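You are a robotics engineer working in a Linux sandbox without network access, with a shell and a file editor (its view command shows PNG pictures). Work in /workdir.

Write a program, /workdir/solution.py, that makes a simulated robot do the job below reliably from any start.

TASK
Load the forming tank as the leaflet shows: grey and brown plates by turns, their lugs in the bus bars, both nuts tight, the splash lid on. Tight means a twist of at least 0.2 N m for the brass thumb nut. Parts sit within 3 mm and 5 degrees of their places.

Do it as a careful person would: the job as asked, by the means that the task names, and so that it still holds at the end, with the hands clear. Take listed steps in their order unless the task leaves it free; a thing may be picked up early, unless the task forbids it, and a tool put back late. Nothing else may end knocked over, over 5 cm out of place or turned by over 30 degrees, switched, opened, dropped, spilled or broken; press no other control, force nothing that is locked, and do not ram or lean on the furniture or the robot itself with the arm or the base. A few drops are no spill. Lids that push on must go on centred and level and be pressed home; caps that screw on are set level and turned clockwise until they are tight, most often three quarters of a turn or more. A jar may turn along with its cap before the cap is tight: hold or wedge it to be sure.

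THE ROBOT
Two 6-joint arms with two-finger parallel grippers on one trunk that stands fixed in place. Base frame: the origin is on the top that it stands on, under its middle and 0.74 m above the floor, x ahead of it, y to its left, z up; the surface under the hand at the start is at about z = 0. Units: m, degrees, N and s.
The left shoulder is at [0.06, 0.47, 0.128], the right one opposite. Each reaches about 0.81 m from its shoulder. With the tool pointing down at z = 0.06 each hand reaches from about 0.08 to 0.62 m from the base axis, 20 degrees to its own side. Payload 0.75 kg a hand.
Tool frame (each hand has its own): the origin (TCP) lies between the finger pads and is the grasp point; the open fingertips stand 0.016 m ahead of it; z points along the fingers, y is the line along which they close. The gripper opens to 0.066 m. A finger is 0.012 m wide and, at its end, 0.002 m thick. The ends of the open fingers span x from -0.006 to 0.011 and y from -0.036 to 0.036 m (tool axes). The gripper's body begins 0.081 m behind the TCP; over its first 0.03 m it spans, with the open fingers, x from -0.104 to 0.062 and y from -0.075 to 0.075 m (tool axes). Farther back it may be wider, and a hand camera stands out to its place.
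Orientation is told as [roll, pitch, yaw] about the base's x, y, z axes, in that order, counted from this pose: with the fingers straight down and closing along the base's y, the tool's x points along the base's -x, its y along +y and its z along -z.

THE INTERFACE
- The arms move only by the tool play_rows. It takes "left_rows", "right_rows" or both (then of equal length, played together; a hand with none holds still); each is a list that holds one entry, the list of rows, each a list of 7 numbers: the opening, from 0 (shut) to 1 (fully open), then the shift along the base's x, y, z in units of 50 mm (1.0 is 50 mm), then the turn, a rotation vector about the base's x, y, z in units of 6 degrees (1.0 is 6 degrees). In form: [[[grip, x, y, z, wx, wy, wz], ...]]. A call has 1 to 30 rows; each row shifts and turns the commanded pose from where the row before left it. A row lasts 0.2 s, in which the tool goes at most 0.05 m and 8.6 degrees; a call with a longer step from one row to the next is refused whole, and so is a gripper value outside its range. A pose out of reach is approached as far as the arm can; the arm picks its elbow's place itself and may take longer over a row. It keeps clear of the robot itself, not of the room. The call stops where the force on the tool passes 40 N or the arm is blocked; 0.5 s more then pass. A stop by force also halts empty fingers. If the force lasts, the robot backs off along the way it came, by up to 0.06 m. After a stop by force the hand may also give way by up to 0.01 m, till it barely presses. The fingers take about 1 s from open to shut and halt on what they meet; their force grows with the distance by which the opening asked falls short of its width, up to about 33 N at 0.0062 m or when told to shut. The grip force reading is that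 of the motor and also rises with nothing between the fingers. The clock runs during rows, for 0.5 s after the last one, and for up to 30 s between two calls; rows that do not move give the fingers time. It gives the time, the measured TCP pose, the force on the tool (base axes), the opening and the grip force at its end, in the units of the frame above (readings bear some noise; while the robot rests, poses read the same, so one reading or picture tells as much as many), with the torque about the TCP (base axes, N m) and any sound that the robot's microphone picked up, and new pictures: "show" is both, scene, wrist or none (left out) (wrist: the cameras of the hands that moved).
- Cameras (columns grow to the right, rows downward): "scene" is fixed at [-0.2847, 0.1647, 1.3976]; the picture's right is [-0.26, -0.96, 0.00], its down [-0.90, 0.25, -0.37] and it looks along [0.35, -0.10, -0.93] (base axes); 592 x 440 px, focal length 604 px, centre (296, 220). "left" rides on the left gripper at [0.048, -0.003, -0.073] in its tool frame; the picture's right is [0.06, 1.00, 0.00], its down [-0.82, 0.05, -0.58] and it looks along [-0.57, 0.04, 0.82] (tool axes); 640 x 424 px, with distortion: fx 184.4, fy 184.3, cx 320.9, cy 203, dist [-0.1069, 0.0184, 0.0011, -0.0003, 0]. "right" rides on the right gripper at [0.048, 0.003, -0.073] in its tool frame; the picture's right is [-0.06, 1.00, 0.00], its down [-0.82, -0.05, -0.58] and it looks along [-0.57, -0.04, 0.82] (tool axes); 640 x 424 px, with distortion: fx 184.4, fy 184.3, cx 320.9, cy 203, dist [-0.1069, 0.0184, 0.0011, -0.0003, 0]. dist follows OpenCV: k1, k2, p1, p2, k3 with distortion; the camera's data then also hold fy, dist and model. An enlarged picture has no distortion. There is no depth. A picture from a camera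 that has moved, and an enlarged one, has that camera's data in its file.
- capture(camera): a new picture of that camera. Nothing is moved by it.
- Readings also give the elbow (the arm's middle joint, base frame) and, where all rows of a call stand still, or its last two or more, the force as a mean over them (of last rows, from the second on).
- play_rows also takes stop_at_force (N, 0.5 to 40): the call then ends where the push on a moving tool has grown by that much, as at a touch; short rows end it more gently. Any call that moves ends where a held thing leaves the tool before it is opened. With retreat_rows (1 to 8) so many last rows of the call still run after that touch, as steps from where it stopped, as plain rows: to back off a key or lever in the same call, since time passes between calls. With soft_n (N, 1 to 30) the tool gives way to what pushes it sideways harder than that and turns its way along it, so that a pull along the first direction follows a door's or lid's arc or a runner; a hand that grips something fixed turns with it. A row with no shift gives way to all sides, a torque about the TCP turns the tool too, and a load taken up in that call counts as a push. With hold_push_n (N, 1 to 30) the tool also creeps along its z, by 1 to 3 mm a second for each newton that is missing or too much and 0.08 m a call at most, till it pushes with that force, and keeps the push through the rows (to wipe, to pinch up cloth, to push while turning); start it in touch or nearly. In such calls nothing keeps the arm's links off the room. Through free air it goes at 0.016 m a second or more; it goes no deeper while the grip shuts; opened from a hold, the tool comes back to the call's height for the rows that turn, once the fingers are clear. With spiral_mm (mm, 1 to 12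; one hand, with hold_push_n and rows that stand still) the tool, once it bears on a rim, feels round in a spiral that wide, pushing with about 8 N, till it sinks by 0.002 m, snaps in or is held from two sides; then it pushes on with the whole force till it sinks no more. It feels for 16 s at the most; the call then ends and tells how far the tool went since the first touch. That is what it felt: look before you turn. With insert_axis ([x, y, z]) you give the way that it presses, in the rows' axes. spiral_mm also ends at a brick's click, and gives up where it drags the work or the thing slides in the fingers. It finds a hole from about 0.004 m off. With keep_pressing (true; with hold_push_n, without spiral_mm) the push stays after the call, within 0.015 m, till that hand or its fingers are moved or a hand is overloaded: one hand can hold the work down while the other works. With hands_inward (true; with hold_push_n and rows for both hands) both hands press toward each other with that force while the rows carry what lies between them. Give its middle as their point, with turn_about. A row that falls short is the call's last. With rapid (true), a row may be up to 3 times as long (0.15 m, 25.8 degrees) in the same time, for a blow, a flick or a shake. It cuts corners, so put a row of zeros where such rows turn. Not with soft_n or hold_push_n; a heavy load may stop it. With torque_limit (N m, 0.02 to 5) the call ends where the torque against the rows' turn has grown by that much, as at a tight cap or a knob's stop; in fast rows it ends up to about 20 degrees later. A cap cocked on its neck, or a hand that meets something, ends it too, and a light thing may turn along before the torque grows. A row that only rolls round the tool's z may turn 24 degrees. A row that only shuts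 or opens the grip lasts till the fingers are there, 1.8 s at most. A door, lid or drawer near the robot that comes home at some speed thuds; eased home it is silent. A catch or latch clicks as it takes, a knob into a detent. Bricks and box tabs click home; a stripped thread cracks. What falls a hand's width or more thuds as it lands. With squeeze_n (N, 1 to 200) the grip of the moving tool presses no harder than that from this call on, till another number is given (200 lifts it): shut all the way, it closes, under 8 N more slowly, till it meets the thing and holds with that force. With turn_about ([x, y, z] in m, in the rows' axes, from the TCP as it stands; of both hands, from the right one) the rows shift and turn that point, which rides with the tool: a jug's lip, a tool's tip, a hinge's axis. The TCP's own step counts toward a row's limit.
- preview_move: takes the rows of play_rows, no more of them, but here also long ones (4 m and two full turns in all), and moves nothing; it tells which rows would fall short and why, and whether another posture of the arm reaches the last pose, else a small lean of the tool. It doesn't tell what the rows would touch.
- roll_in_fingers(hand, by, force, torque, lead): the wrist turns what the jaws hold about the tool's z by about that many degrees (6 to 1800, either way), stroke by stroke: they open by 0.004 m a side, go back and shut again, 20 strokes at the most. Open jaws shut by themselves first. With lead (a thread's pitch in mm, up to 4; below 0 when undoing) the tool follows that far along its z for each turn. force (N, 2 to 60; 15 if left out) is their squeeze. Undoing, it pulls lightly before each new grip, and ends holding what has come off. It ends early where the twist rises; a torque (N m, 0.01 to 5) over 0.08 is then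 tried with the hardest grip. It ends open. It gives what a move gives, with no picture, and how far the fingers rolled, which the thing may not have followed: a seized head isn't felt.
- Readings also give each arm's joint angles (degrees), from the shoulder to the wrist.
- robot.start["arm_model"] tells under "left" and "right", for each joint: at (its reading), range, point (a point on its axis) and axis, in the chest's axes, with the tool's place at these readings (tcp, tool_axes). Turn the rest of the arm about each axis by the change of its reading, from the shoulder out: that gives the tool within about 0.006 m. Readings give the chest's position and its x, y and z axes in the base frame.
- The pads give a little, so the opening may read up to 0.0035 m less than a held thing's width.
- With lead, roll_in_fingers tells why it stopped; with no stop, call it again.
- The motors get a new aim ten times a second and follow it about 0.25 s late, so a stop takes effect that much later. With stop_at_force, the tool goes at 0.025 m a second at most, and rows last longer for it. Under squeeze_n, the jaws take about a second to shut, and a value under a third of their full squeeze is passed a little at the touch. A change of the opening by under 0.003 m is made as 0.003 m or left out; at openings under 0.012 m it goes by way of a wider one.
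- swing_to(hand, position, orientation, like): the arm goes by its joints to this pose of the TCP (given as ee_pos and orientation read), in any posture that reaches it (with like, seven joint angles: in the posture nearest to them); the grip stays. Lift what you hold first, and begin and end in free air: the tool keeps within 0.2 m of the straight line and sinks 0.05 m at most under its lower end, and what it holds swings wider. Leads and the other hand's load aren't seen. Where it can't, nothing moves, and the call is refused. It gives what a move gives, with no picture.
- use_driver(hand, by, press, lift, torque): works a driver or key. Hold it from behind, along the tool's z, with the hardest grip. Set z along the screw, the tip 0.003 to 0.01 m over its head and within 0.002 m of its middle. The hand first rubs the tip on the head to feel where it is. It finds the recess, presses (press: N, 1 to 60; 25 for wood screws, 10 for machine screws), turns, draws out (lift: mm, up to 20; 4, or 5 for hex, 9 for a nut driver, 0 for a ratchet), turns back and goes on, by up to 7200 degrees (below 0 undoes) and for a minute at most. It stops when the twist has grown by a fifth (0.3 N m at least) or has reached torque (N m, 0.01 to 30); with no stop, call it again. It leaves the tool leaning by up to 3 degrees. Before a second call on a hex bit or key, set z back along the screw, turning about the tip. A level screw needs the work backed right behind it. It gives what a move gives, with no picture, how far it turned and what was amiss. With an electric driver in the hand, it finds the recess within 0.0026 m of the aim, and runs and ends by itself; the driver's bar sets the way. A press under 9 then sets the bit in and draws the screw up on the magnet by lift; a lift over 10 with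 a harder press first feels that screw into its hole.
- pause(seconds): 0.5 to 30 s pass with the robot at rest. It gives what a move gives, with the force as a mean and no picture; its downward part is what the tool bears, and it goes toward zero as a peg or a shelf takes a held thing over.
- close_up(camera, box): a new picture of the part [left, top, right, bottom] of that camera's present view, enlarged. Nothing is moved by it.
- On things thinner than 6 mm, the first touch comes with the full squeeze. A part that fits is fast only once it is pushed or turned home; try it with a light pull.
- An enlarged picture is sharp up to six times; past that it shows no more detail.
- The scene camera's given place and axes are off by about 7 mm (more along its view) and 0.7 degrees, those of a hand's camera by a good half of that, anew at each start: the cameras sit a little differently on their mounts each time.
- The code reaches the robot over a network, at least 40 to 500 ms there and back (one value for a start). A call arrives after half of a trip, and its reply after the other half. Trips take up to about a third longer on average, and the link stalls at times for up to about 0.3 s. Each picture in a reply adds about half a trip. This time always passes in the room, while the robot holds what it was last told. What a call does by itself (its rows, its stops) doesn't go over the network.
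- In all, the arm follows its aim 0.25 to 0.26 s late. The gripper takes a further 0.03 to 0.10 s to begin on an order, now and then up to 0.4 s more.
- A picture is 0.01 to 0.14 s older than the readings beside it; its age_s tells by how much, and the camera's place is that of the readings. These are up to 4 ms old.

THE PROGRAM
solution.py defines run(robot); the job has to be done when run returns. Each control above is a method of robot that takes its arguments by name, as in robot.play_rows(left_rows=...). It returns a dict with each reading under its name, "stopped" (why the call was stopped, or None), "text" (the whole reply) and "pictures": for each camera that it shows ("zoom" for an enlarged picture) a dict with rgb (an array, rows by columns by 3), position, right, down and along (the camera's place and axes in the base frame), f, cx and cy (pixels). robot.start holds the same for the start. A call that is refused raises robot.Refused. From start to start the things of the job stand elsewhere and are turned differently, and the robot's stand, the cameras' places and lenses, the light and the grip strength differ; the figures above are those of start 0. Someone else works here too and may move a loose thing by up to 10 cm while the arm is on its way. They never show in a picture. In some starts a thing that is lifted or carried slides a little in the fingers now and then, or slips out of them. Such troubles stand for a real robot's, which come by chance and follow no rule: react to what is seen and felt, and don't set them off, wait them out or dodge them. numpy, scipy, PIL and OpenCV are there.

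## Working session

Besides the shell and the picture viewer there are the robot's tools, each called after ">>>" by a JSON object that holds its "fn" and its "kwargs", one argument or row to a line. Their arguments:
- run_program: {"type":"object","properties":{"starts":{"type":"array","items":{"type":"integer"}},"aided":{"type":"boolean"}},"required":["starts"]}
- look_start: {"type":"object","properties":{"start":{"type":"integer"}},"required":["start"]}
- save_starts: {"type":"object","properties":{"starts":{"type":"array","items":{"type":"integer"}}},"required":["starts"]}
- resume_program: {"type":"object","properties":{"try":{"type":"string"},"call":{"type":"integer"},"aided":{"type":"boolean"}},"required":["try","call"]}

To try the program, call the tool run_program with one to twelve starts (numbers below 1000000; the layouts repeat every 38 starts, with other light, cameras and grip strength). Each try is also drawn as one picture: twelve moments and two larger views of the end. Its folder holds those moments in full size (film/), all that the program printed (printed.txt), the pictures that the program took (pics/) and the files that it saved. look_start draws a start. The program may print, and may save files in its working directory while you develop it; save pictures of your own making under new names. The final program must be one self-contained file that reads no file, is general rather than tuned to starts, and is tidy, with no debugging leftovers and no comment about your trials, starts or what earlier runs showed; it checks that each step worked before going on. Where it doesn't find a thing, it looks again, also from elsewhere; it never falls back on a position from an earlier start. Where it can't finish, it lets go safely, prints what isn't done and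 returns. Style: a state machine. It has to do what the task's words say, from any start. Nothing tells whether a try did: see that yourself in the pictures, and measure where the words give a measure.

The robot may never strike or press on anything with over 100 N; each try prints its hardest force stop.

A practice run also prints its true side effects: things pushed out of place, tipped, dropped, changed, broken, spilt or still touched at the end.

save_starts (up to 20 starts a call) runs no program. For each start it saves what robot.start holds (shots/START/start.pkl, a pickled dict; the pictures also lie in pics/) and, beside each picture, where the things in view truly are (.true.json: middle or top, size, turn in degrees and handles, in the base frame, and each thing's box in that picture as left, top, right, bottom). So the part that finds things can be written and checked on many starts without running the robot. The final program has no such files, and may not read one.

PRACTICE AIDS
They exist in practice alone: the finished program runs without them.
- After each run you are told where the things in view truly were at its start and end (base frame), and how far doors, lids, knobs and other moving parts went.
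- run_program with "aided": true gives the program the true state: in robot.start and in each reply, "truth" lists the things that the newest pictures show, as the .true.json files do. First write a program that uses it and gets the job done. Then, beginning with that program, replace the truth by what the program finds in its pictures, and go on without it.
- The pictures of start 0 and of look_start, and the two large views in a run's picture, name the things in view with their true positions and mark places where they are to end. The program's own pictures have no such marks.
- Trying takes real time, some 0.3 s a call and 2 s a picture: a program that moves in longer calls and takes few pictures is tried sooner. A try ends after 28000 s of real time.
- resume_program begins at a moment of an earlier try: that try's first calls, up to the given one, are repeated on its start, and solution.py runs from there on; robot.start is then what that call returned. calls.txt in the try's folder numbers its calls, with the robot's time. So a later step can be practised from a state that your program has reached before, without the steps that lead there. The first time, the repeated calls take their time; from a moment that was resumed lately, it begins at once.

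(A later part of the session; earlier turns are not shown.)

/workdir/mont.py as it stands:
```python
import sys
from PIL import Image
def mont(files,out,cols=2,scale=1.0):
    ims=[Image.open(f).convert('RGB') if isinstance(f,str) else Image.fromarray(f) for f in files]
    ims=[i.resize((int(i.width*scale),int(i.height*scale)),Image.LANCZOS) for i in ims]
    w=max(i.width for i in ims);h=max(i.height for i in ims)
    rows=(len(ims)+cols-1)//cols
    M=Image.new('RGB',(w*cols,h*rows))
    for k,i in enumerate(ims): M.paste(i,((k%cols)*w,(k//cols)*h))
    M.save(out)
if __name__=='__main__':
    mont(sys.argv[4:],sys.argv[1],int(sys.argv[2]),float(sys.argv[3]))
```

>>> {"fn": "run_program", "kwargs": {
  "starts": [0,1,2,10],
  "aided": true
}}

```text
start 0: the program ran to its end; ended at 509 s after 353 calls; force stops 0; side effects: ft nut is still touched; picture: runs/015_start0/film.png
truly, at the start (base frame, m): small negative plate middle [0.305, 0.356, 0.058], turned -90.0 degrees; small negative plate middle [0.305, 0.325, 0.058], turned 90.0 degrees; small negative plate middle [0.305, 0.288, 0.058], turned -90.0 degrees; small negative plate middle [0.305, 0.254, 0.058], turned 90.0 degrees; small negative plate middle [0.305, 0.223, 0.058], turned -90.0 degrees; small positive plate middle [0.305, -0.171, 0.058], turned -90.0 degrees; small positive plate middle [0.305, -0.202, 0.058], turned 90.0 degrees; small positive plate middle [0.305, -0.239, 0.058], turned -90.0 degrees; small positive plate middle [0.305, -0.273, 0.058], turned 90.0 degrees; red bus bar middle [0.141, -0.272, 0.008], turned 86.0 degrees; blue bus bar middle [0.059, 0.242, 0.008], turned 88.0 degrees; splash lid middle [0.175, 0.064, 0.02], turned -103.0 degrees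; brass thumb nut middle [0.322, -0.344, 0.008], turned 21.0 degrees; brass thumb nut middle [0.381, -0.378, 0.008], turned 169.0 degrees; tank leaflet middle [0.504, 0.09, 0.133], turned -100.0 degrees
truly, at the end (base frame, m): small negative plate middle [0.31, -0.034, 0.06], turned -90.0 degrees; small negative plate middle [0.311, 0.094, 0.06], turned -90.0 degrees; small negative plate middle [0.311, -0.002, 0.06], turned -90.0 degrees; small negative plate middle [0.311, 0.061, 0.06], turned -90.0 degrees; small negative plate middle [0.311, 0.03, 0.06], turned -90.0 degrees; small positive plate middle [0.311, 0.014, 0.06], turned 90.0 degrees; small positive plate middle [0.309, 0.046, 0.06], turned 90.0 degrees; small positive plate middle [0.31, -0.018, 0.06], turned 90.0 degrees; small positive plate middle [0.311, 0.078, 0.06], turned 89.0 degrees; red bus bar middle [0.284, 0.031, 0.111], turned 90.0 degrees; blue bus bar middle [0.337, 0.031, 0.111], turned 90.0 degrees; splash lid middle [0.175, 0.064, 0.02], turned -103.0 degrees; brass thumb nut middle [0.324, 0.081, 0.127], turned -23.0 degrees; brass thumb nut middle [0.381, -0.378, 0.008], turned 169.0 degrees; tank leaflet middle [0.504, 0.09, 0.133], turned -100.0 degrees
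90. -10.   0.] 0
[278 410s] grip 0.0159 [-0.1 -0.6 -1.8 -0.4  0.2  0.2]
[279 415s] carried 0.0159
[281 415s] miss [ 0.6  0.1  4.6 -0.2 -0.2 -0.5]
[282 417s] settled [ 0.4 -0.4 -2.1 -0.3  0.2  0.1]
[284 417s] miss [ 0.6 -1.  -1.7 -0.3  0.1  0. ]
[288 422s] settled [ 0.9 -0.3  0.3  0.  -0.1 -0.1]
[290 422s] miss [ 0.7 -1.  -0.4 -0.  -0.3 -0.1]
[294 427s] settled [ 0.1  0.6 -0.8  0.   0.   0. ]
[296 427s] miss [ 0.1 -0.1 -1.3 -0.1 -0.1 -0.1]
[297 430s] lower 0.12000000000000001 [ 0.  -0.5  1.1 -0.2 -0.1  0. ] [ 5.9  9.9 -1.6]
[298 431s] lower 0.10200000000000001 [-0.2 -1.2 -0.7  0.   0.   0.2] [3.4 6.  2.2]
[300 431s] before release [ 0.6  0.3 -0.5 -0.1 -0.   0.1] 0.10300000000000001
[304 436s] CHECK 0.78 [ 0.3  0.1 -0.6  1.   0.1 -0. ]
[304 436s] MOVE right brass nut -> nut on the blue bar 17.0 [ 60. -33.  -0.] 240
[310 446s] grip 0.0246 [ 0.7 -1.2  1.4  0.1 -0.2 -0.1]
[311 452s] carried 0.0246
[313 452s] miss [ -9.8 -17.3  -4.8   0.7   0.1  10.6]
[317 459s] settled [-10.1 -37.4 -15.7  -0.3  -0.1   0. ]
[319 459s] miss [-10.3 -37.5 -15.9  -0.2  -0.3  -0.2]
[323 468s] settled [ -9.7 -35.7 -12.3   0.3  -0.2  -0.3]
[325 468s] miss [ -9.6 -36.4 -12.7   0.5   0.   -0.3]
[329 476s] settled [ -9.4 -36.4 -17.7  -0.5  -0.5   0.2]
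[331 476s] miss [-10.4 -35.7 -16.1  -0.4  -1.6   0.4]
[335 484s] settled [ -9.9 -39.6 -16.8  -0.2   0.3  -0.4]
[337 484s] miss [ -9.  -40.2 -15.8  -0.3  -0.4  -0.6]
[341 492s] settled [-12.  -41.2 -10.8   0.1   0.3  -0.1]
[343 492s] miss [-12.3 -41.  -10.3   0.1  -0.3  -0.1]
[347 501s] settled [-12.7 -40.1 -12.1  -0.   -0.1  -0.1]
[349 501s] miss [-12.  -40.4 -12.4  -0.1   0.1  -0.1]
[353 509s] settled [-13.1 -40.3 -15.7  -0.3  -0.2   0. ]
Traceback (most recent call last):
  File "/workdir/dev.py", line 73, in run
    (body or G['Job'].run)(job)
    ~~~~~~~~~~~~~~~~~~~~~~^^^^^
  File "solution.py", line 1157, in run
    state = state()
  File "/workdir/dev.py", line 68, in g
    def g(s,*a,**k): save(name);return f(s,*a,**k)
                                       ~^^^^^^^^^^
  File "solution.py", line 1076, in insert
    self.line_up(part, at_height(place.T, mouth + 5 * MM))
    ~~~~~~~~~~~~^^^^^^^^^^^^^^^^^^^^^^^^^^^^^^^^^^^^^^^^^^
  File "solution.py", line 944, in line_up
    raise Trouble(f'the {part.name} cannot be lined up')
<run_path>.Trouble: the brass nut cannot be lined up
real 725 s, in calls 639 s, cpu 72 s, calls 353, cal [310.08  29.     0.21  -1.05  -0.4    0.06   1.45   1.56  -2.34   1.96   0.17  -0.16  -4.73  -0.72   2.25]

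start 1: the program ran to its end; ended at 866 s after 566 calls; force stops 0; side effects: none; picture: runs/015_start1/film.png
truly, at the start (base frame, m): small negative plate middle [0.305, 0.256, 0.058], turned -90.0 degrees; small negative plate middle [0.305, 0.225, 0.058], turned 90.0 degrees; small negative plate middle [0.305, 0.188, 0.058], turned -90.0 degrees; small negative plate middle [0.305, 0.154, 0.058], turned 90.0 degrees; small negative plate middle [0.305, 0.123, 0.058], turned -90.0 degrees; small positive plate middle [0.305, -0.271, 0.058], turned -90.0 degrees; small positive plate middle [0.305, -0.302, 0.058], turned 90.0 degrees; small positive plate middle [0.305, -0.339, 0.058], turned -90.0 degrees; small positive plate middle [0.305, -0.373, 0.058], turned 90.0 degrees; red bus bar middle [0.172, -0.337, 0.008], turned 76.0 degrees; blue bus bar middle [0.162, 0.272, 0.008], turned -116.0 degrees; splash lid middle [0.195, -0.103, 0.02], turned 86.0 degrees; brass thumb nut middle [0.252, -0.458, 0.008], turned -166.0 degrees; brass thumb nut middle [0.401, -0.429, 0.008], turned -104.0 degrees
truly, at the end (base frame, m): small negative plate middle [0.309, -0.006, 0.06], turned -90.0 degrees; small negative plate middle [0.309, -0.039, 0.06], turned -90.0 degrees; small negative plate middle [0.311, -0.102, 0.06], turned -90.0 degrees; small negative plate middle [0.31, -0.07, 0.06], turned -90.0 degrees; small negative plate middle [0.309, -0.134, 0.06], turned -90.0 degrees; small positive plate middle [0.31, -0.086, 0.06], turned 90.0 degrees; small positive plate middle [0.309, -0.054, 0.06], turned 90.0 degrees; small positive plate middle [0.31, -0.118, 0.06], turned 90.0 degrees; small positive plate middle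 [0.309, -0.022, 0.06], turned 90.0 degrees; red bus bar middle [0.283, -0.07, 0.111], turned 90.0 degrees; blue bus bar middle [0.338, -0.07, 0.111], turned -90.0 degrees; splash lid middle [0.311, -0.07, 0.112], turned 90.0 degrees; brass thumb nut middle [0.283, -0.161, 0.126], turned -154.0 degrees; brass thumb nut middle [0.337, 0.021, 0.126], turned -90.0 degrees; tank leaflet middle [0.56, -0.044, 0.133], turned -79.0 degrees
.0
[448 679s] twist 0.0232 0.37 127.3
[450 682s] MOVE right brass nut -> nut on the red bar 0.0 [60.  0.  0.] 180
[458 699s] grip 0.0249 [-0.8  0.9 -0.9  0.1  0.2 -0.2]
[459 702s] carried 0.0249
[461 702s] miss [-0.4  1.1  5.5  0.4  0.8 10.6]
[463 706s] settled [-0.   0.3  0.4  0.1  0.1 -0.2]
[465 706s] miss [ 0.   0.1  0.2  0.1  0.4 -0. ]
[466 708s] lower 0.12000000000000001 [-0.1  0.1  6.3  0.4 -0.4  0.1] [-2.5 -1.3 15.4]
[468 708s] before release [-0.4  0.1  7.9  0.4  0.7  0.1] 0.11900000000000001
[472 713s] CHECK 0.82 [ 0.1 -0.1  7.1  0.1  0.4 -0.1]
[475 720s] nut [0.67 0.78] [-0.1  0.5  7.4  0.1  0.1  0. ]
[478 727s] stroke True 0.0238 0.05 138.8
[483 739s] stroke True 0.0236 -0.01 139.1
[487 749s] stroke True 0.0238 0.04 139.4
[491 754s] nut [0.64 0.88] [-0.1  0.1  4.6  0.1 -0.2 -0. ]
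[494 762s] stroke True 0.0236 -0.02 139.7
[499 773s] stroke True 0.0236 0.0 139.9
[504 784s] stroke True 0.0238 0.02 139.7
[508 789s] nut [0.78 0.87] [-0.2  0.   1.7  0.  -0.1 -0. ]
[511 798s] stroke True 0.0236 0.01 140.1
  STOPPED play_rows stopped in row 13 (right hand): the torque grew by the amount asked; the commanded pose is now the measured one
[516 810s] stroke False 0.0239 -0.01 138.3
[520 814s] nut [0.78 0.86] [-0.1  0.1 -0.2 -0.  -0.1  0. ]
[526 822s] twist 0.0232 0.18 -138.2
[527 822s] twist 0.0232 0.23 -135.6
[528 823s] twist 0.0232 0.31 -132.9
[529 824s] twist 0.0232 0.33 -129.9
[530 825s] twist 0.0232 0.37 -127.0
[532 827s] MOVE right green lid -> splash lid 2.0 [ 90. -10.   0.] 0
[538 837s] grip 0.0108 [ 0.1  0.3  0.4 -0.3 -0.1  0.2]
[539 840s] carried 0.0108
[541 840s] miss [ 0.8  3.6  5.3  0.6  0.1 -0.3]
[545 845s] settled [-1.1 -0.7  2.2  0.   0.2 -0.1]
[547 845s] miss [-1.1 -0.5  1.8 -0.1  0.1 -0.2]
[549 849s] settled [-0.6 -0.5  1.8 -0.2  0.3 -0.1]
[551 849s] miss [-0.8 -0.1  2.5 -0.1  0.3 -0.1]
[552 851s] lower 0.12400000000000001 [-0.5 -0.2  0.7  0.1  0.  -0.1] [0.8 0.8 2.8]
[554 851s] miss [-0.7 -0.5 20.6  0.2  0.1 -0.1]
[555 854s] settled [-0.1 -0.3  0.8  0.1 -0.  -0. ]
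[557 854s] miss [ 0.1 -0.4  0.   0.3 -0.3 -0.1]
[558 857s] lower 0.08900000000000001 [ 1.3  0.8  2.   0.4 -0.4 -0. ] [0.5 0.1 6.4]
[559 858s] lower 0.09 [ 0.1 -0.1  1.1  0.  -0.1 -0. ] [-3.7 -5.9 -1.4]
[561 858s] before release [ 0.5 -0.   1.  -0.  -0.  -0.1] 0.091
[565 863s] CHECK 0.86 [ 0.7  0.2 -0.2  0.2  0.2 -0.1]
real 1131 s, in calls 1016 s, cpu 104 s, calls 566, cal [306.46 -70.01  -0.37   1.42  -0.15  -0.46  -2.94   0.02  -2.38  -0.4    0.43  -0.41  -0.59   3.05  -0.2 ]

start 2: the program ran to its end; ended at 459 s after 341 calls; force stops 0; side effects: ft nut is still touched; picture: runs/015_start2/film.png
truly, at the start (base frame, m): small negative plate middle [0.255, 0.306, 0.058], turned -90.0 degrees; small negative plate middle [0.255, 0.275, 0.058], turned 90.0 degrees; small negative plate middle [0.255, 0.238, 0.058], turned -90.0 degrees; small negative plate middle [0.255, 0.204, 0.058], turned 90.0 degrees; small negative plate middle [0.255, 0.173, 0.058], turned -90.0 degrees; small positive plate middle [0.255, -0.221, 0.058], turned -90.0 degrees; small positive plate middle [0.255, -0.252, 0.058], turned 90.0 degrees; small positive plate middle [0.255, -0.289, 0.058], turned -90.0 degrees; small positive plate middle [0.255, -0.323, 0.058], turned 90.0 degrees; red bus bar middle [0.152, -0.306, 0.008], turned -105.0 degrees; blue bus bar middle [0.082, 0.225, 0.008], turned 32.0 degrees; splash lid middle [0.135, 0.041, 0.02], turned -88.0 degrees; brass thumb nut middle [0.354, -0.4, 0.008], turned 47.0 degrees; brass thumb nut middle [0.291, -0.388, 0.008], turned 4.0 degrees; tank leaflet middle [0.474, -0.081, 0.133], turned -86.0 degrees
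truly, at the end (base frame, m): small negative plate middle [0.261, 0.044, 0.06], turned 90.0 degrees; small negative plate middle [0.259, -0.053, 0.06], turned -90.0 degrees; small negative plate middle [0.26, -0.021, 0.06], turned -90.0 degrees; small negative plate middle [0.261, 0.012, 0.06], turned -90.0 degrees; small negative plate middle [0.26, -0.084, 0.06], turned -90.0 degrees; small positive plate middle [0.259, -0.037, 0.06], turned 90.0 degrees; small positive plate middle [0.26, -0.004, 0.06], turned 90.0 degrees; small positive plate middle [0.26, -0.068, 0.06], turned 90.0 degrees; small positive plate middle [0.259, 0.028, 0.06], turned 90.0 degrees; red bus bar middle [0.234, -0.02, 0.117], turned -90.0 degrees; blue bus bar middle [0.286, -0.02, 0.111], turned 90.0 degrees; splash lid middle [0.135, 0.041, 0.02], turned -88.0 degrees; brass thumb nut middle [0.285, 0.064, 0.139], turned 67.0 degrees; brass thumb nut middle [0.291, -0.388, 0.008], turned 4.0 degrees; tank leaflet middle [0.474, -0.081, 0.133], turned -86.0 degrees
. ] [  6.4 -13.4  -3.8]
[266 381s] lower 0.10200000000000001 [-1.1  1.3  1.8 -0.3 -0.2  0.2] [ 2.4 -4.2  0.1]
[268 381s] before release [-0.6  1.1  0.4  0.4 -0.1  0.1] 0.10300000000000001
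[272 386s] CHECK 0.9 [-0.8 -0.1 -0.6  0.  -0.2 -0. ]
[272 386s] MOVE right red bar -> red bar 0.0 [90.  0.  0.] 0
[278 396s] grip 0.016 [ 0.1 -2.1 -0.6 -0.2 -0.1  0. ]
[279 400s] carried 0.016
[281 400s] miss [-0.3  0.4  1.8  8.5  0.3 -0.1]
[282 402s] settled [ 0.1  0.1 -1.1 -0.2  0.  -0. ]
[284 402s] miss [ 0.5  0.3 -1.5 -0.4  0.1  0.1]
[285 404s] lower 0.12000000000000001 [ 0.3  1.  -2.3 -0.2 -0.1  0.1] [ 4.2 11.8 -2.6]
[286 406s] lower 0.10200000000000001 [ 0.6  0.3  5.9  0.5 -0.2  0. ] [2.9 9.2 4.5]
[288 406s] before release [ 1.1  0.5  5.8  3.2 -0.2  0. ] 0.10300000000000001
[292 410s] CHECK 0.79 [ 0.8  1.   6.8  1.8  0.3 -0.3]
[292 410s] MOVE right brass nut -> nut on the blue bar 8.6 [ 60. -15.   0.] 150
[298 421s] grip 0.0232 [-0.2 -5.4 -0.  -0.3  0.2 -0.3]
[299 426s] carried 0.0232
[301 426s] miss [ 2.4 -3.6  5.7 -0.   0.3 10.2]
[305 430s] settled [-2.  -6.5 -3.3  0.1 -0.  -0.1]
[307 430s] miss [-1.5 -6.8 -3.5  0.1 -0.1 -0.1]
[311 435s] settled [-2.8 -7.4 -3.  -0.2  0.1 -0. ]
[313 435s] miss [-2.9 -7.3 -2.8 -0.2  0.6 -0. ]
[317 440s] settled [-2.1 -6.5 -0.4 -0.1 -0.2  0.1]
[319 440s] miss [-2.5 -6.3  0.1 -0.1  0.1  0.1]
[323 444s] settled [-2.5 -5.6 -4.9 -0.1 -0.1 -0. ]
[325 444s] miss [-1.9 -5.8 -4.6 -0.1 -0.1 -0.1]
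[329 449s] settled [-2.  -7.1 -3.  -0.2  0.1  0.2]
[331 449s] miss [-2.  -7.1 -3.6 -0.2  0.2  0.1]
[335 454s] settled [-3.  -4.7 -1.6  0.2  0.   0.2]
[337 454s] miss [-3.5 -4.4 -1.2  0.3  0.   0.2]
[341 459s] settled [-0.8 -6.6 -2.7 -0.  -0.2 -0.3]
Traceback (most recent call last):
  File "/workdir/dev.py", line 73, in run
    (body or G['Job'].run)(job)
    ~~~~~~~~~~~~~~~~~~~~~~^^^^^
  File "solution.py", line 1157, in run
    state = state()
  File "/workdir/dev.py", line 68, in g
    def g(s,*a,**k): save(name);return f(s,*a,**k)
                                       ~^^^^^^^^^^
  File "solution.py", line 1076, in insert
    self.line_up(part, at_height(place.T, mouth + 5 * MM))
    ~~~~~~~~~~~~^^^^^^^^^^^^^^^^^^^^^^^^^^^^^^^^^^^^^^^^^^
  File "solution.py", line 944, in line_up
    raise Trouble(f'the {part.name} cannot be lined up')
<run_path>.Trouble: the brass nut cannot be lined up
real 673 s, in calls 595 s, cpu 66 s, calls 341, cal [259.91 -20.29  -0.31  -0.12  -0.25  -0.37  -0.55   0.75   1.27  -1.45  -0.35   0.25   2.85   0.92   4.4 ]

start 10: the program ran to its end; ended at 502 s after 356 calls; force stops 0; side effects: ft nut is still touched; picture: runs/015_start10/film.png
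truly, at the start (base frame, m): small negative plate middle [0.205, 0.357, 0.058], turned -90.0 degrees; small negative plate middle [0.205, 0.325, 0.058], turned 90.0 degrees; small negative plate middle [0.205, 0.289, 0.058], turned -90.0 degrees; small negative plate middle [0.205, 0.255, 0.058], turned 90.0 degrees; small negative plate middle [0.205, 0.223, 0.058], turned -90.0 degrees; small positive plate middle [0.205, -0.17, 0.058], turned -90.0 degrees; small positive plate middle [0.205, -0.202, 0.058], turned 90.0 degrees; small positive plate middle [0.205, -0.238, 0.058], turned -90.0 degrees; small positive plate middle [0.205, -0.272, 0.058], turned 90.0 degrees; red bus bar middle [0.05, -0.216, 0.008], turned -58.0 degrees; blue bus bar middle [0.007, 0.254, 0.008], turned -47.0 degrees; splash lid middle [0.108, -0.011, 0.02], turned -81.0 degrees; brass thumb nut middle [0.257, -0.344, 0.008], turned -59.0 degrees; brass thumb nut middle [0.307, -0.339, 0.008], turned 19.0 degrees; tank leaflet middle [0.421, -0.047, 0.133], turned -104.0 degrees
truly, at the end (base frame, m): small negative plate middle [0.211, 0.029, 0.06], turned -90.0 degrees; small negative plate middle [0.209, 0.094, 0.06], turned -90.0 degrees; small negative plate middle [0.21, -0.002, 0.06], turned -90.0 degrees; small negative plate middle [0.211, 0.062, 0.06], turned -90.0 degrees; small negative plate middle [0.21, -0.034, 0.06], turned -90.0 degrees; small positive plate middle [0.21, 0.014, 0.06], turned 90.0 degrees; small positive plate middle [0.211, 0.046, 0.06], turned 90.0 degrees; small positive plate middle [0.21, -0.017, 0.06], turned 90.0 degrees; small positive plate middle [0.209, 0.078, 0.06], turned 90.0 degrees; red bus bar middle [0.182, 0.03, 0.118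], turned -90.0 degrees; blue bus bar middle [0.237, 0.03, 0.111], turned -90.0 degrees; splash lid middle [0.108, -0.011, 0.02], turned -81.0 degrees; brass thumb nut middle [0.257, -0.344, 0.008], turned -59.0 degrees; brass thumb nut middle [0.232, 0.093, 0.134], turned -23.0 degrees; tank leaflet middle [0.421, -0.047, 0.133], turned -104.0 degrees
001
[280 402s] CHECK 0.87 [-0.6 -0.1  0.2  0.2 -0.4  0.1]
[280 402s] MOVE right red bar -> red bar 0.0 [90.  0.  0.] 0
[287 413s] grip 0.0158 [ 0.3  2.5  0.  -0.  -0.2 -0.2]
[288 418s] carried 0.0158
[290 418s] miss [ 2.  -4.8  7.4 -0.8  0.   0.3]
[294 424s] settled [ 0.1  0.4 -3.9 -0.3  0.   0.2]
[296 424s] miss [-0.5 -4.6 -3.1  0.2  0.2  0.3]
[298 427s] settled [0.1 0.3 0.4 0.2 0.1 0.1]
[300 427s] miss [ 0.5  0.6 -0.   0.1  0.1  0. ]
[301 429s] lower 0.12000000000000001 [-0.7 -1.5 -2.1 -0.7  0.   0. ] [ 2.7 13.1 -3.5]
[302 431s] lower 0.10200000000000001 [-0.6 -0.7  7.7  0.3 -0.2 -0.3] [ 3.1 11.2  4.8]
[304 431s] before release [-0.4 -0.8  7.6 -4.3 -0.2 -0.1] 0.10300000000000001
[308 436s] CHECK 0.81 [-0.1 -0.2  2.8 -1.5 -0.  -0. ]
[308 436s] MOVE right brass nut -> nut on the blue bar 12.6 [ 60. -25.   0.] 150
[313 445s] grip 0.0243 [ 0.9 -1.1  0.9 -0.   0.2  0. ]
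[314 450s] carried 0.0243
[316 450s] miss [ -2.4 -15.5   2.5   0.4   0.3  10.6]
[320 457s] settled [ -5.2 -28.8  -5.8   1.   -0.1   0.3]
[322 457s] miss [ -5.3 -29.   -4.6   1.   -0.1   0.3]
[326 464s] settled [ -6.  -32.2 -14.9  -0.9   0.3  -0.3]
[328 464s] miss [ -6.1 -32.  -15.7  -0.9   0.5  -0.5]
[332 472s] settled [ -3.9 -29.2  -7.    0.7  -0.3   0.3]
[334 472s] miss [ -4.2 -29.1  -6.4   0.7   0.2   0.5]
[338 479s] settled [ -4.2 -28.9   1.6   0.9  -0.1   0.1]
[340 479s] miss [ -3.9 -29.1   1.1   1.   -0.1   0.1]
[344 487s] settled [ -4.7 -28.4  -9.    0.2   0.    0.1]
[346 487s] miss [ -5.5 -28.4  -7.5   0.2   0.2   0.1]
[350 494s] settled [ -4.1 -29.9 -11.8   0.    0.   -0. ]
[352 494s] miss [ -4.2 -30.4 -11.2  -0.   -0.   -0.2]
[356 502s] settled [ -4.8 -28.5  -7.1   0.3   0.2  -0.1]
Traceback (most recent call last):
  File "/workdir/dev.py", line 73, in run
    (body or G['Job'].run)(job)
    ~~~~~~~~~~~~~~~~~~~~~~^^^^^
  File "solution.py", line 1157, in run
    state = state()
  File "/workdir/dev.py", line 68, in g
    def g(s,*a,**k): save(name);return f(s,*a,**k)
                                       ~^^^^^^^^^^
  File "solution.py", line 1076, in insert
    self.line_up(part, at_height(place.T, mouth + 5 * MM))
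    ~~~~~~~~~~~~^^^^^^^^^^^^^^^^^^^^^^^^^^^^^^^^^^^^^^^^^^
  File "solution.py", line 944, in line_up
    raise Trouble(f'the {part.name} cannot be lined up')
<run_path>.Trouble: the brass nut cannot be lined up
real 712 s, in calls 641 s, cpu 62 s, calls 356, cal [211.85  30.51  -0.07  -0.14   0.24  -0.25  -0.3    0.25  -1.06  -1.14  -0.31  -0.1    2.86   0.16   0.84]
```

View /workdir/runs/015_start1/film.png

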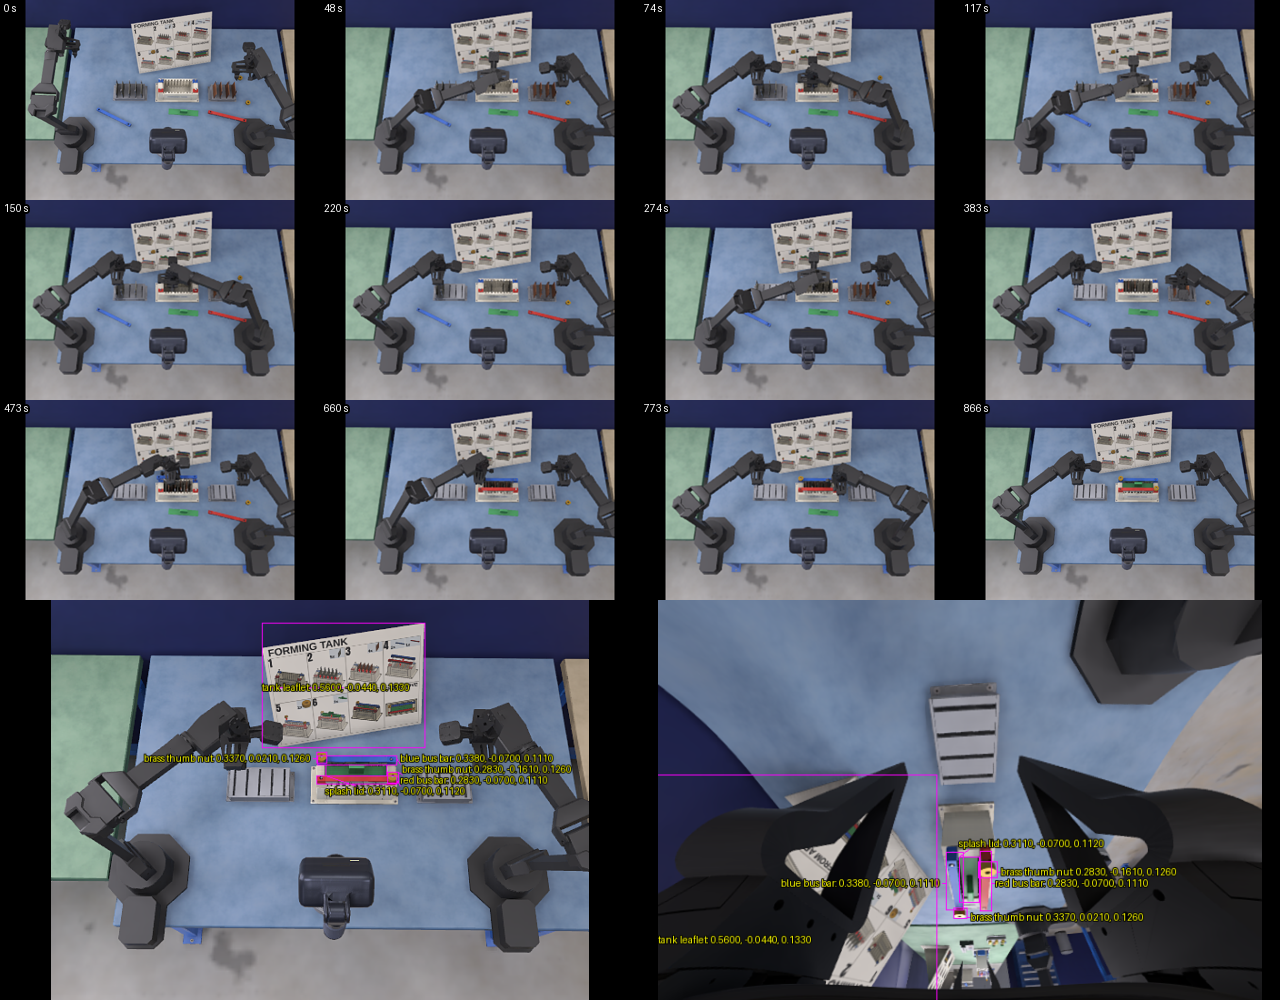

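```bash
cd /workdir && for s in 0 1 2 10; do echo == $s; grep -E "\] (grey|brown) \[|CHECK|STOP" runs/015_start$s/printed.txt | cut -c1-90 | tr '\n' ';'; echo; done; head -60 runs/015_start2/printed.txt | tail -45
```

```text
== 0
[7 8s] grey [0.84 0.27];[7 8s] grey [0.16 0.84];[7 8s] grey [0.82 0.17];[7 8s] grey [0.24 0.68];[7 8s] grey [0.72 0.21];[10 14s] brown [0.32 0.41];[10 14s] brown [0.43 0.03];[10 14s] brown [0.3  0.71];[10 14s] brown [0.71 0.19];[31 54s] CHECK 0.68 [-0.   0.1 -0.5 -0.1 -0.2 -0.2];[63 91s] CHECK 0.75 [ 0.2 -0.1 -0.9  0.2  0.5  0.1];[88 121s] CHECK 0.83 [ 0.2  0.1 -0.7  0.1  0.5  0.4];[111 157s] CHECK 0.79 [ 0.2 -0.2 -0.8  0.3  0.5  0.1];[132 191s] CHECK 0.82 [ 0.2  0.2 -0.9  0.1  0.6  0. ];[153 227s] CHECK 0.86 [-0.3  0.4 -0.5  0.1 -1.1 -0.3];[176 260s] CHECK 0.81 [ 0.5  0.2 -1.1 -0.   0.3 -0.7];[195 289s] CHECK 0.77 [ 0.1  0.2  2.9  0.  -0.5 -0.3];[224 331s] CHECK 0.82 [ 0.1  0.2 -0.3 -0.1  0.3  0.1];[247 366s] CHECK 0.83 [-0.3 -0.1 -0.8 -0.  -1.2  0.1];[271 399s] CHECK 0.89 [ 0.2  0.4 -0.   0.3  0.1 -0.1];[304 436s] CHECK 0.78 [ 0.3  0.1 -0.6  1.   0.1 -0. ];
== 1
[8 11s] grey [0.81 0.25];[8 11s] grey [0.21 0.84];[8 11s] grey [0.82 0.23];[8 11s] grey [0.05 0.63];[8 11s] grey [0.44 0.22];[12 18s] brown [0.25 0.53];[12 18s] brown [0.78 0.14];[12 18s] brown [0.19 0.84];[12 18s] brown [0.81 0.38];[33 60s] CHECK 0.67 [ 0.1  0.5 -0.1  0.5  0.   0.3];[55 91s] CHECK 0.82 [-0.2 -0.1 -0.3  0.2 -0.8 -0. ];[80 133s] CHECK 0.74 [ 0.1  0.  -0.9  0.1  0.4  0.2];[111 172s] CHECK 0.79 [ 0.2  0.1 -0.8 -0.2  0.5  0.2];[134 216s] CHECK 0.83 [ 0.1 -0.6 -0.8 -0.3  0.5 -0.9];[159 248s] CHECK 0.79 [-0.1  0.2 -0.3 -0.1 -0.5  0.1];[183 287s] CHECK 0.83 [-0.  -0.6 -0.3 -0.   0.  -0.2];[206 317s] CHECK 0.73 [ 0.1 -0.  -2.1  0.1  0.2  0. ];[225 346s] CHECK 0.75 [ 0.1  1.9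  3.4  1.1 -0.  -0.6];[245 373s] CHECK 0.77 [ 0.2  0.1  2.9  0.   0.2 -0.3];[263 405s] CHECK 0.8 [-0.  -0.1 -1.6 -0.  -0.8  0. ];[287 441s] CHECK 0.82 [ 0.  -0.1 -1.6 -0.2 -0.8  0.2];[338 498s] CHECK 0.84 [-0.2 -0.1  0.1 -0.1  0.   0.1];[362 528s] CHECK 0.79 [ 0.1  0.5  0.   0.3  0.  -0. ];[382 555s] CHECK 0.85 [0.6 0.5 7.  0.1 0.6 0. ];  STOPPED play_rows stopped in row 13 (left hand): the torque grew by the amount asked; th;[472 713s] CHECK 0.82 [ 0.1 -0.1  7.1  0.1  0.4 -0.1];  STOPPED play_rows stopped in row 13 (right hand): the torque grew by the amount asked; t;[565 863s] CHECK 0.86 [ 0.7  0.2 -0.2  0.2  0.2 -0.1];
== 2
[7 10s] grey [0.83 0.29];[7 10s] grey [0.32 0.84];[7 10s] grey [0.88 0.06];[7 10s] grey [0.2 0.6];[7 10s] grey [0.2  0.26];[10 15s] brown [0.21 0.54];[10 15s] brown [0.75 0.08];[10 15s] brown [0.23 0.84];[10 15s] brown [0.85 0.34];[32 57s] CHECK 0.76 [-0.1 -0.1 -1.5  0.2 -0.4  0. ];[53 85s] CHECK 0.78 [ 0.1  0.1 -1.6  0.   0.2  0.2];[76 121s] CHECK 0.79 [ 0.1 -0.3 -1.   0.2  0.4 -0.2];[99 150s] CHECK 0.74 [-0.  -0.1 -0.7  0.2 -0.2  0.1];[121 183s] CHECK 0.78 [ 0.2  0.  -1.   0.1  0.5 -0.1];[144 217s] CHECK 0.75 [-0.1 -0.1 -1.5 -0.  -0.4 -0.1];[166 247s] CHECK 0.84 [-0.1  0.2 -1.6 -0.2 -0.4 -0.2];[189 275s] CHECK 0.77 [ 0.  -1.3  0.1 -1.2  0.1  0.1];[216 312s] CHECK 0.84 [-0.2 -0.4 -0.4  0.  -1.3 -0.1];[241 348s] CHECK 0.84 [-0.1 -0.2 -0.4 -0.4 -0.3 -0. ];[272 386s] CHECK 0.9 [-0.8 -0.1 -0.6  0.  -0.2 -0. ];[292 410s] CHECK 0.79 [ 0.8  1.   6.8  1.8  0.3 -0.3];
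== 10
[7 8s] grey [0.87 0.28];[7 8s] grey [0.14 0.85];[7 8s] grey [0.77 0.2 ];[7 8s] grey [0.02 0.67];[7 8s] grey [0.41 0.26];[10 13s] brown [0.24 0.55];[10 13s] brown [0.77 0.23];[10 13s] brown [0.2  0.85];[10 13s] brown [0.84 0.22];[38 51s] CHECK 0.72 [ 0.1 -0.2 -1.1  0.1  0.3  0. ];[60 80s] CHECK 0.78 [ 0.1  0.1 -2.2  0.2  0.3  0.1];[82 108s] CHECK 0.8 [ 0.2 -0.  -1.   0.2  0.5  0.1];[103 144s] CHECK 0.82 [ 0.2  0.1 -0.7  0.   0.4 -0. ];[127 181s] CHECK 0.73 [-0.1  0.  -0.2 -0.2 -0.7 -0.6];[160 227s] CHECK 0.85 [-0.3 -0.2 -0.9 -0.1 -1.1 -0.1];[186 263s] CHECK 0.8 [-0.2  0.4 -1.3  0.1 -0.1 -0.3];[210 298s] CHECK 0.83 [ 0.   0.2 -2.2  0.   0.2 -0.1];[236 336s] CHECK 0.85 [-0.2  0.  -1.  -0.3 -0.5 -0. ];[258 371s] CHECK 0.84 [-0.1  0.7 -0.8  0.2 -0.7 -0.2];[280 402s] CHECK 0.87 [-0.6 -0.1  0.2  0.2 -0.4  0.1];[308 436s] CHECK 0.81 [-0.1 -0.2  2.8 -1.5 -0.  -0. ];
[25 49s] lower 0.082 [-0.4  0.1  1.8 -0.2 -0.1 -0.2] [ 2.8 -6.5  1.4]
[26 52s] lower 0.007 [ 0.2 -0.2  1.3 -0.2 -0.2  0. ] [-0.1 -0.5  4.8]
[28 52s] before release [-0.4 -1.2  0.1 -0.9 -0.3 -0.8] 0.008
[32 57s] CHECK 0.76 [-0.1 -0.1 -1.5  0.2 -0.4  0. ]
[32 57s] MOVE right grey plate -> grey plate in slot 9 4.1 [0. 0. 0.] 0
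[38 69s] grip 0.0015 [-0.4  0.3  0.1  0.1 -0.1 -0.1]
[40 73s] carried 0.0015
[42 73s] miss [ 2.2 -2.6  1.7 -0.3  0.7 -0.4]
[43 75s] settled [ 0.5 -0.9 -1.7  0.   0.2 -0.4]
[45 75s] miss [ 0.6 -0.9 -1.6 -0.3  0.1 -0.3]
[46 77s] lower 0.082 [ 1.4  0.1  2.5  0.1 -0.3 -0. ] [0.3 2.  1.8]
[47 80s] lower 0.017 [ 0.   0.4  0.  -0.1 -0.   0. ] [1.5 1.8 3.1]
[49 80s] before release [-0.9  0.2  9.9  0.4 -0.1  0.5] 0.018000000000000002
[53 85s] CHECK 0.78 [ 0.1  0.1 -1.6  0.   0.2  0.2]
[53 85s] MOVE left grey plate -> grey plate in slot 7 12.1 [  0. -28.   0.] 0
[60 99s] grip 0.0015 [ 0.5 -0.6  0.1 -0.1 -0.1 -0. ]
[63 108s] carried 0.0015
[65 108s] miss [-5.2  0.5  3.7 -0.1 -0.2 -0.2]
[66 110s] settled [ 0.1 -1.1  1.3 -0.5 -0.1 -0. ]
[68 110s] miss [ 0.1 -0.9  2.  -0.5 -0.2  0. ]
[69 113s] lower 0.082 [-0.4  0.4  0.7  0.   0.   0.2] [-0.6 -0.7  1.8]
[70 116s] lower 0.007 [ 0.3 -0.3  1.7  0.  -0.1  0.2] [-0.8 -4.4  8. ]
[72 116s] before release [-0.2 -0.8 -0.2 -0.3 -0.3 -0.1] 0.008
[76 121s] CHECK 0.79 [ 0.1 -0.3 -1.   0.2  0.4 -0.2]
[76 121s] MOVE left grey plate -> grey plate in slot 5 3.4 [  0. -10.   0.] 0
[82 130s] grip 0.0015 [ 0.7  0.8 -0.4  0.1  0.1 -0. ]
[84 135s] carried 0.0015
[86 135s] miss [ 0.7 -0.3  7.2 -0.3  0.1 -0. ]
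[89 139s] settled [ 0.1  0.5  1.4 -0.  -0.1  0.2]
[91 139s] miss [-0.1  0.5  1.1 -0.1  0.  -0. ]
[92 141s] lower 0.082 [ 0.2 -0.3 -1.4  0.  -0.1  0.1] [ 0.3 -3.1  2.4]
[93 144s] lower 0.007 [ 0.3 -1.2  1.7 -0.3 -0.2 -0. ] [ 0.2 -1.3  6.8]
[95 144s] before release [ 0.3 -1.3  0.1 -1.  -0.1 -0.3] 0.008
[99 150s] CHECK 0.74 [-0.  -0.1 -0.7  0.2 -0.2  0.1]
[99 150s] MOVE left grey plate -> grey plate in slot 3 1.3 [0. 0. 0.] 0
[104 161s] grip 0.0015 [ 0.7 -0.3  1.2 -0.1  0.1 -0.1]
[107 170s] carried 0.0015
[109 170s] miss [-1.3  2.4  3.7 -0.4 -0.6  0.4]
[111 173s] settled [-0.4 -0.1  1.4 -0.1 -0.1 -0. ]
[113 173s] miss [-0.5 -0.4  1.9 -0.2 -0.  -0.1]
[114 175s] lower 0.082 [ 1.  -0.3 -0.2 -0.1 -0.1 -0. ] [-0.5  0.   2.9]
[115 178s] lower 0.007 [ 0.9 -0.2  1.2 -0.  -0.1 -0.1] [ 0.  -1.3  2.5]
[117 178s] before release [ 1.2 -0.1  0.6 -0.4 -0.2 -0.2] 0.008
[121 183s] CHECK 0.78 [ 0.2  0.  -1.   0.1  0.5 -0.1]
[121 183s] MOVE left grey plate -> grey plate in slot 1 5.7 [0. 0. 0.] 0
```

```bash
cd /workdir && python3 mont.py v/a.png 2 1 runs/015_start2/fits/0007.jpg runs/015_start0/fits/0010.jpg $(ls runs/015_start2/fits/012[2-5].jpg | head -1) runs/015_start2/fits/0144.jpg; sed -n 61,75p runs/015_start2/printed.txt; grep -E "^1[2-4][0-9] " runs/015_start2/fits.txt | cut -c1-190 | tail -22
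```

```text
[127 195s] grip 0.0015 [ 0.  -0.4 -1.3  0.   0.3 -0. ]
[130 204s] carried 0.0015
[132 204s] miss [ 3.4 -2.7  7.3 -1.  -1.3 -0.3]
[134 207s] settled [ 0.2 -1.1 -0.3 -0.1 -0.1 -0.1]
[136 207s] miss [ 0.7 -0.2 -0.7 -0.3  0.2  1.2]
[137 209s] lower 0.082 [-0.1  1.1 -1.4  0.  -0.   0.5] [ 1.4 -1.3  2.7]
[138 212s] lower 0.015 [ 1.1  1.4  1.  -0.1 -0.2  0.3] [0.2 0.1 2.9]
[140 212s] before release [ 2.   2.   8.2  1.8 -0.4 -0.9] 0.016
[144 217s] CHECK 0.75 [-0.1 -0.1 -1.5 -0.  -0.4 -0.1]
[144 217s] MOVE right brown plate -> brown plate in slot 2 7.2 [  0. -10.   0.] 0
[150 229s] grip 0.0015 [0.4 0.4 1.3 0.2 0.2 0.3]
[152 234s] carried 0.0015
[154 234s] miss [-3.9 -0.7  7.2  0.3  0.1  0.5]
[156 238s] settled [-0.3 -0.5  0.1 -0.2  0.2 -0.1]
[158 238s] miss [ 0.2 -0.9 -0.3 -0.1 -0.2 -0.4]
121 look<release [121] [0.7] [1080] x [0.02 0.   0.15 0.02 0.03 0.05] sig [1.56 1.43 2.11 0.42 0.4  0.41] left [0.11 0.1  0.1  0.05 0.09 0.04] 0.3s
121 measure<release [121] [0.78] [72] x [ 0.17  0.02 -0.99  0.09  0.46 -0.07] sig [1.  1.  4.  1.  1.5 1. ] left [0.91 0.75 1.38 0.51 0.71 0.36] 0.0s
123 look<fetch [123] [0.67] [373] x [ 0.9  -0.98  1.05  0.21 -0.09 -0.08] sig [1.64 1.42 2.13 0.4  0.41 0.42] left [0.46 0.18 0.38 0.12 0.24 0.11] 0.4s
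123 measure<fetch [123] [0.62] [82] x [ 0.07  0.15  0.    0.12  0.06 -0.17] sig [0.7 1.  0.5 1.5 0.5 0.7] left [0.58 0.77 0.48 0.53 0.4  0.27] 0.1s
131 look<watch [131] [0.75] [1325] x [-0.54  0.93 -1.31 -0.19  0.17 -0.02] sig [1.52 1.41 2.06 0.41 0.4  0.41] left [0.24 0.18 0.14 0.05 0.11 0.04] 0.3s
132 look<watch [132] [0.71] [256] x [-0.62 -0.12 -1.19  0.15  0.07 -0.14] sig [1.52 1.51 2.09 0.43 0.44 0.43] left [1.04 0.95 1.13 0.17 0.2  0.17] 0.3s
132 measure<watch [131, 132] [0.53 0.83] [83, 123] x [ 1.26  0.83 -0.87 -0.71 -0.86 -0.41] sig [2.  1.  2.5 1.2 2.5 1. ] left [0.18 0.17 0.14 0.26 0.24 0.33] 0.1s
135 look<watch [135] [0.75] [1212] x [-0.5  -0.3   0.01 -0.07  0.07 -0.05] sig [1.53 1.42 2.07 0.41 0.4  0.41] left [0.24 0.18 0.14 0.05 0.12 0.04] 0.3s
136 look<watch [136] [0.74] [234] x [-0.55 -0.01 -0.32  0.05 -0.05 -0.07] sig [1.51 1.5  2.08 0.42 0.43 0.43] left [1.   0.95 1.18 0.18 0.21 0.16] 0.2s
136 measure<watch [135, 136] [0.52 0.74] [82, 135] x [ 0.27  1.6  -0.39 -0.94  0.3   0.79] sig [2.  1.  2.5 1.2 2.5 1. ] left [0.18 0.18 0.15 0.27 0.24 0.34] 0.1s
139 look<watch [139] [0.75] [648] x [ 0.41  0.38  0.37 -0.03  0.05  0.3 ] sig [1.54 1.46 2.08 0.41 0.4  0.42] left [0.07 0.09 0.1  0.04 0.1  0.04] 0.2s
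140 look<watch [140] [0.7] [759] x [ 1.19  0.02  1.57 -0.24  0.04  0.21] sig [1.51 1.5  2.08 0.42 0.43 0.43] left [0.26 0.35 0.45 0.06 0.1  0.04] 0.3s
140 measure<watch [139, 140] [0.58 0.4 ] [64, 71] x [ 0.93  0.3   0.56  0.9  -0.2  -0.12] sig [2.  1.  2.5 1.2 2.5 1. ] left [0.29 0.31 0.25 0.82 0.55 0.37] 0.1s
144 look<release [144] [0.69] [1043] x [ 0.24  0.24 -0.15  0.13 -0.17 -0.12] sig [1.54 1.44 2.08 0.41 0.4  0.41] left [0.12 0.1  0.1  0.05 0.09 0.04] 0.3s
144 measure<release [144] [0.75] [75] x [-0.11 -0.07 -1.53 -0.04 -0.39 -0.06] sig [1.  1.  4.  1.  1.5 1. ] left [0.91 0.75 1.6  0.51 0.71 0.36] 0.0s
147 look<fetch [147] [0.6] [678] x [-1.11 -4.84 -2.19  1.11  0.18  0.17] sig [1.51 1.5  2.06 0.42 0.42 0.43] left [0.14 0.11 0.18 0.09 0.08 0.08] 0.3s
147 measure<fetch [147] [0.73] [135] x [-0.3  -0.31 -0.07 -0.35 -0.18 -0.5 ] sig [0.7 1.  0.5 1.5 0.5 0.7] left [0.52 0.38 0.49 0.26 0.31 0.21] 0.2s
```

View /workdir/v/a.png

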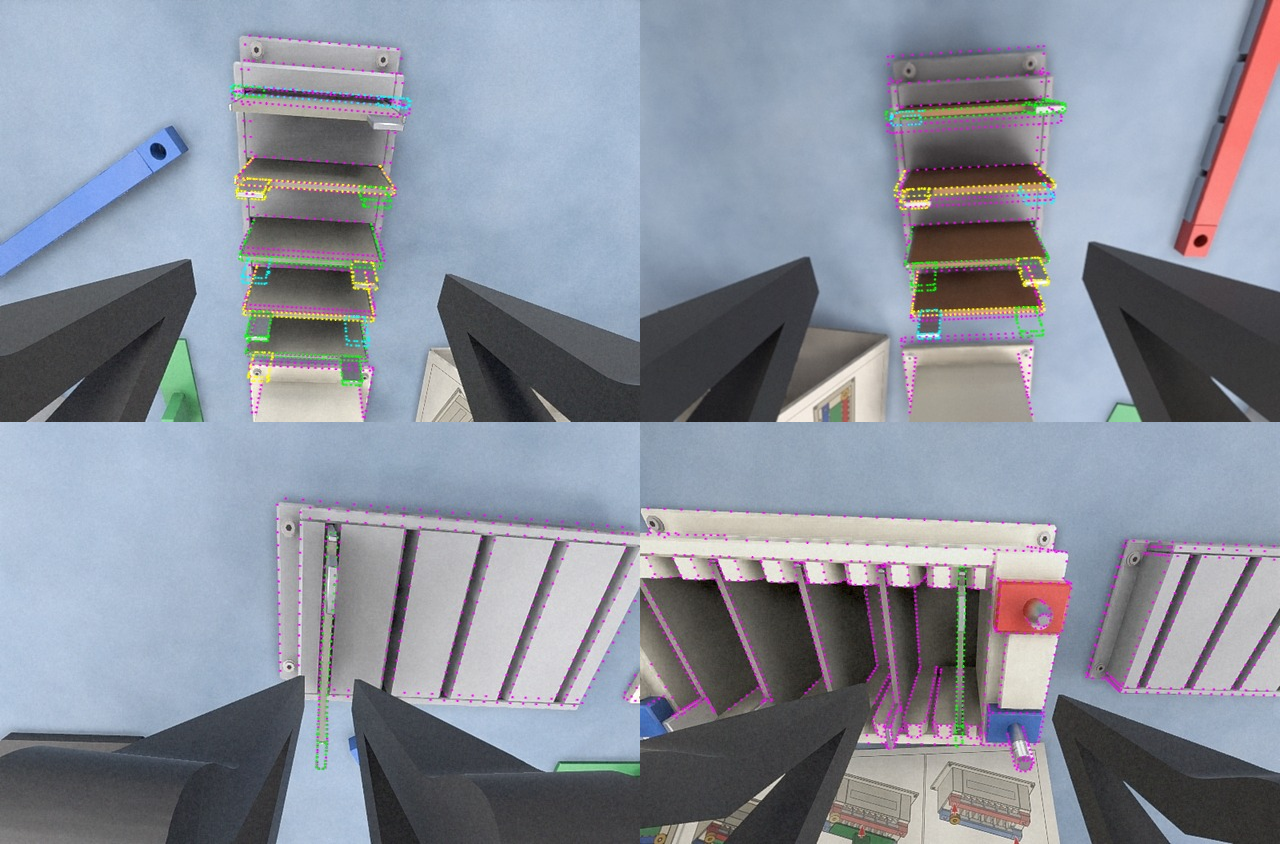

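```bash
cd /workdir && python3 mont.py v/a.png 2 1 runs/015_start10/fits/0303.jpg runs/015_start10/fits/0304.jpg runs/015_start10/fits/0308.jpg runs/015_start10/fits/0316.jpg;  grep -E "^(29|30)[0-9] " runs/015_start10/fits.txt | grep measure| cut -c1-190; grep -E "lower|before|miss" runs/015_start1/printed.txt | awk -F'[][ ]+' '$2>287 && $2<385'
```

```text
290 measure<watch [289, 290] [0.84 0.6 ] [85, 167] x [-6.29 -0.34  0.99  0.02  0.9   0.12] sig [3.  1.  2.5 0.3 2.  0.7] left [0.42 0.09 0.18 0.29 0.1  0.08] 0.1s
296 measure<watch [295, 296] [0.83 0.76] [83, 164] x [-5.01 -0.29  0.57  0.08 -0.46  0.21] sig [3.  1.  2.5 0.3 2.  0.7] left [0.39 0.09 0.19 0.29 0.09 0.08] 0.1s
300 measure<watch [299, 300] [0.81 0.77] [84, 156] x [ 0.54 -0.3  -0.11  0.02  0.01  0.16] sig [3.  1.  2.5 0.3 2.  0.7] left [0.38 0.09 0.18 0.29 0.09 0.08] 0.1s
304 measure<watch [303, 304] [0.78 0.85] [81, 169] x [ 0.11 -0.22 -0.31  0.06  4.67  0.36] sig [3.  1.  2.5 0.3 2.  0.7] left [0.34 0.09 0.18 0.28 0.09 0.08] 0.1s
308 measure<release [308] [0.81] [95] x [-0.15  0.13  2.75 -0.05  1.5  -0.04] sig [1.  1.  4.  1.  1.5 1. ] left [0.91 0.29 1.44 0.96 0.98 0.16] 0.0s
[297 460s] miss [ 2.2  1.6 -5.1  2.1  0.4  0.4]
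[303 465s] miss [ 1.1  3.8  1.6  2.  -0.1  0.3]
[309 470s] miss [ 1.1  5.3  0.6 -0.3 -0.2 -0.4]
[313 473s] miss [-0.4  8.8  1.4 -1.6  0.   0.2]
[318 478s] miss [-0.6 -0.9  0.5 -0.2 -0.2  0. ]
[324 483s] miss [ 1.1  1.  -3.7  0.1  0.1 -0.2]
[330 488s] miss [-0.5  0.4  1.8 -0.   0.2 -0.1]
[331 491s] lower 0.12000000000000001 [ 1.   0.1  5.  -0.2 -0.2  0.1] [ 0.9 -1.  -1.3]
[332 492s] lower 0.10200000000000001 [ 1.6 -0.3 14.4 -0.9 -0.2 -0.2] [ 0.1  5.3 13.8]
[334 492s] before release [ 1.1 -0.3 13.2  0.2 -0.1 -0.1] 0.10300000000000001
[348 514s] miss [ 2.3 -1.2  3.5  9.5 -0.1 -0.7]
[354 519s] miss [ 0.   0.6  1.3  0.  -0.1 -0. ]
[355 522s] lower 0.12000000000000001 [ 0.5  0.5  0.4  0.3 -0.1  0.1] [ 0.   0.7 -2. ]
[356 524s] lower 0.10200000000000001 [ 0.6 -0.2  0.5  0.  -0.1  0.1] [ 1.8  3.3 11.5]
[358 524s] before release [ 0.2  0.1 -0.5  0.1 -0.2  0.2] 0.10300000000000001
[371 544s] miss [-0.1  0.9  9.7  0.3  0.4 10.7]
[375 548s] miss [ 0.2  0.2 -2.  -0.3 -0.1 -0.1]
[376 550s] lower 0.12000000000000001 [ 0.6  1.1  6.8  0.4 -0.6  0.3] [ 4.5 11.2  7.2]
[378 550s] before release [0.5 0.4 7.5 0.2 0.3 0.2] 0.11900000000000001
```

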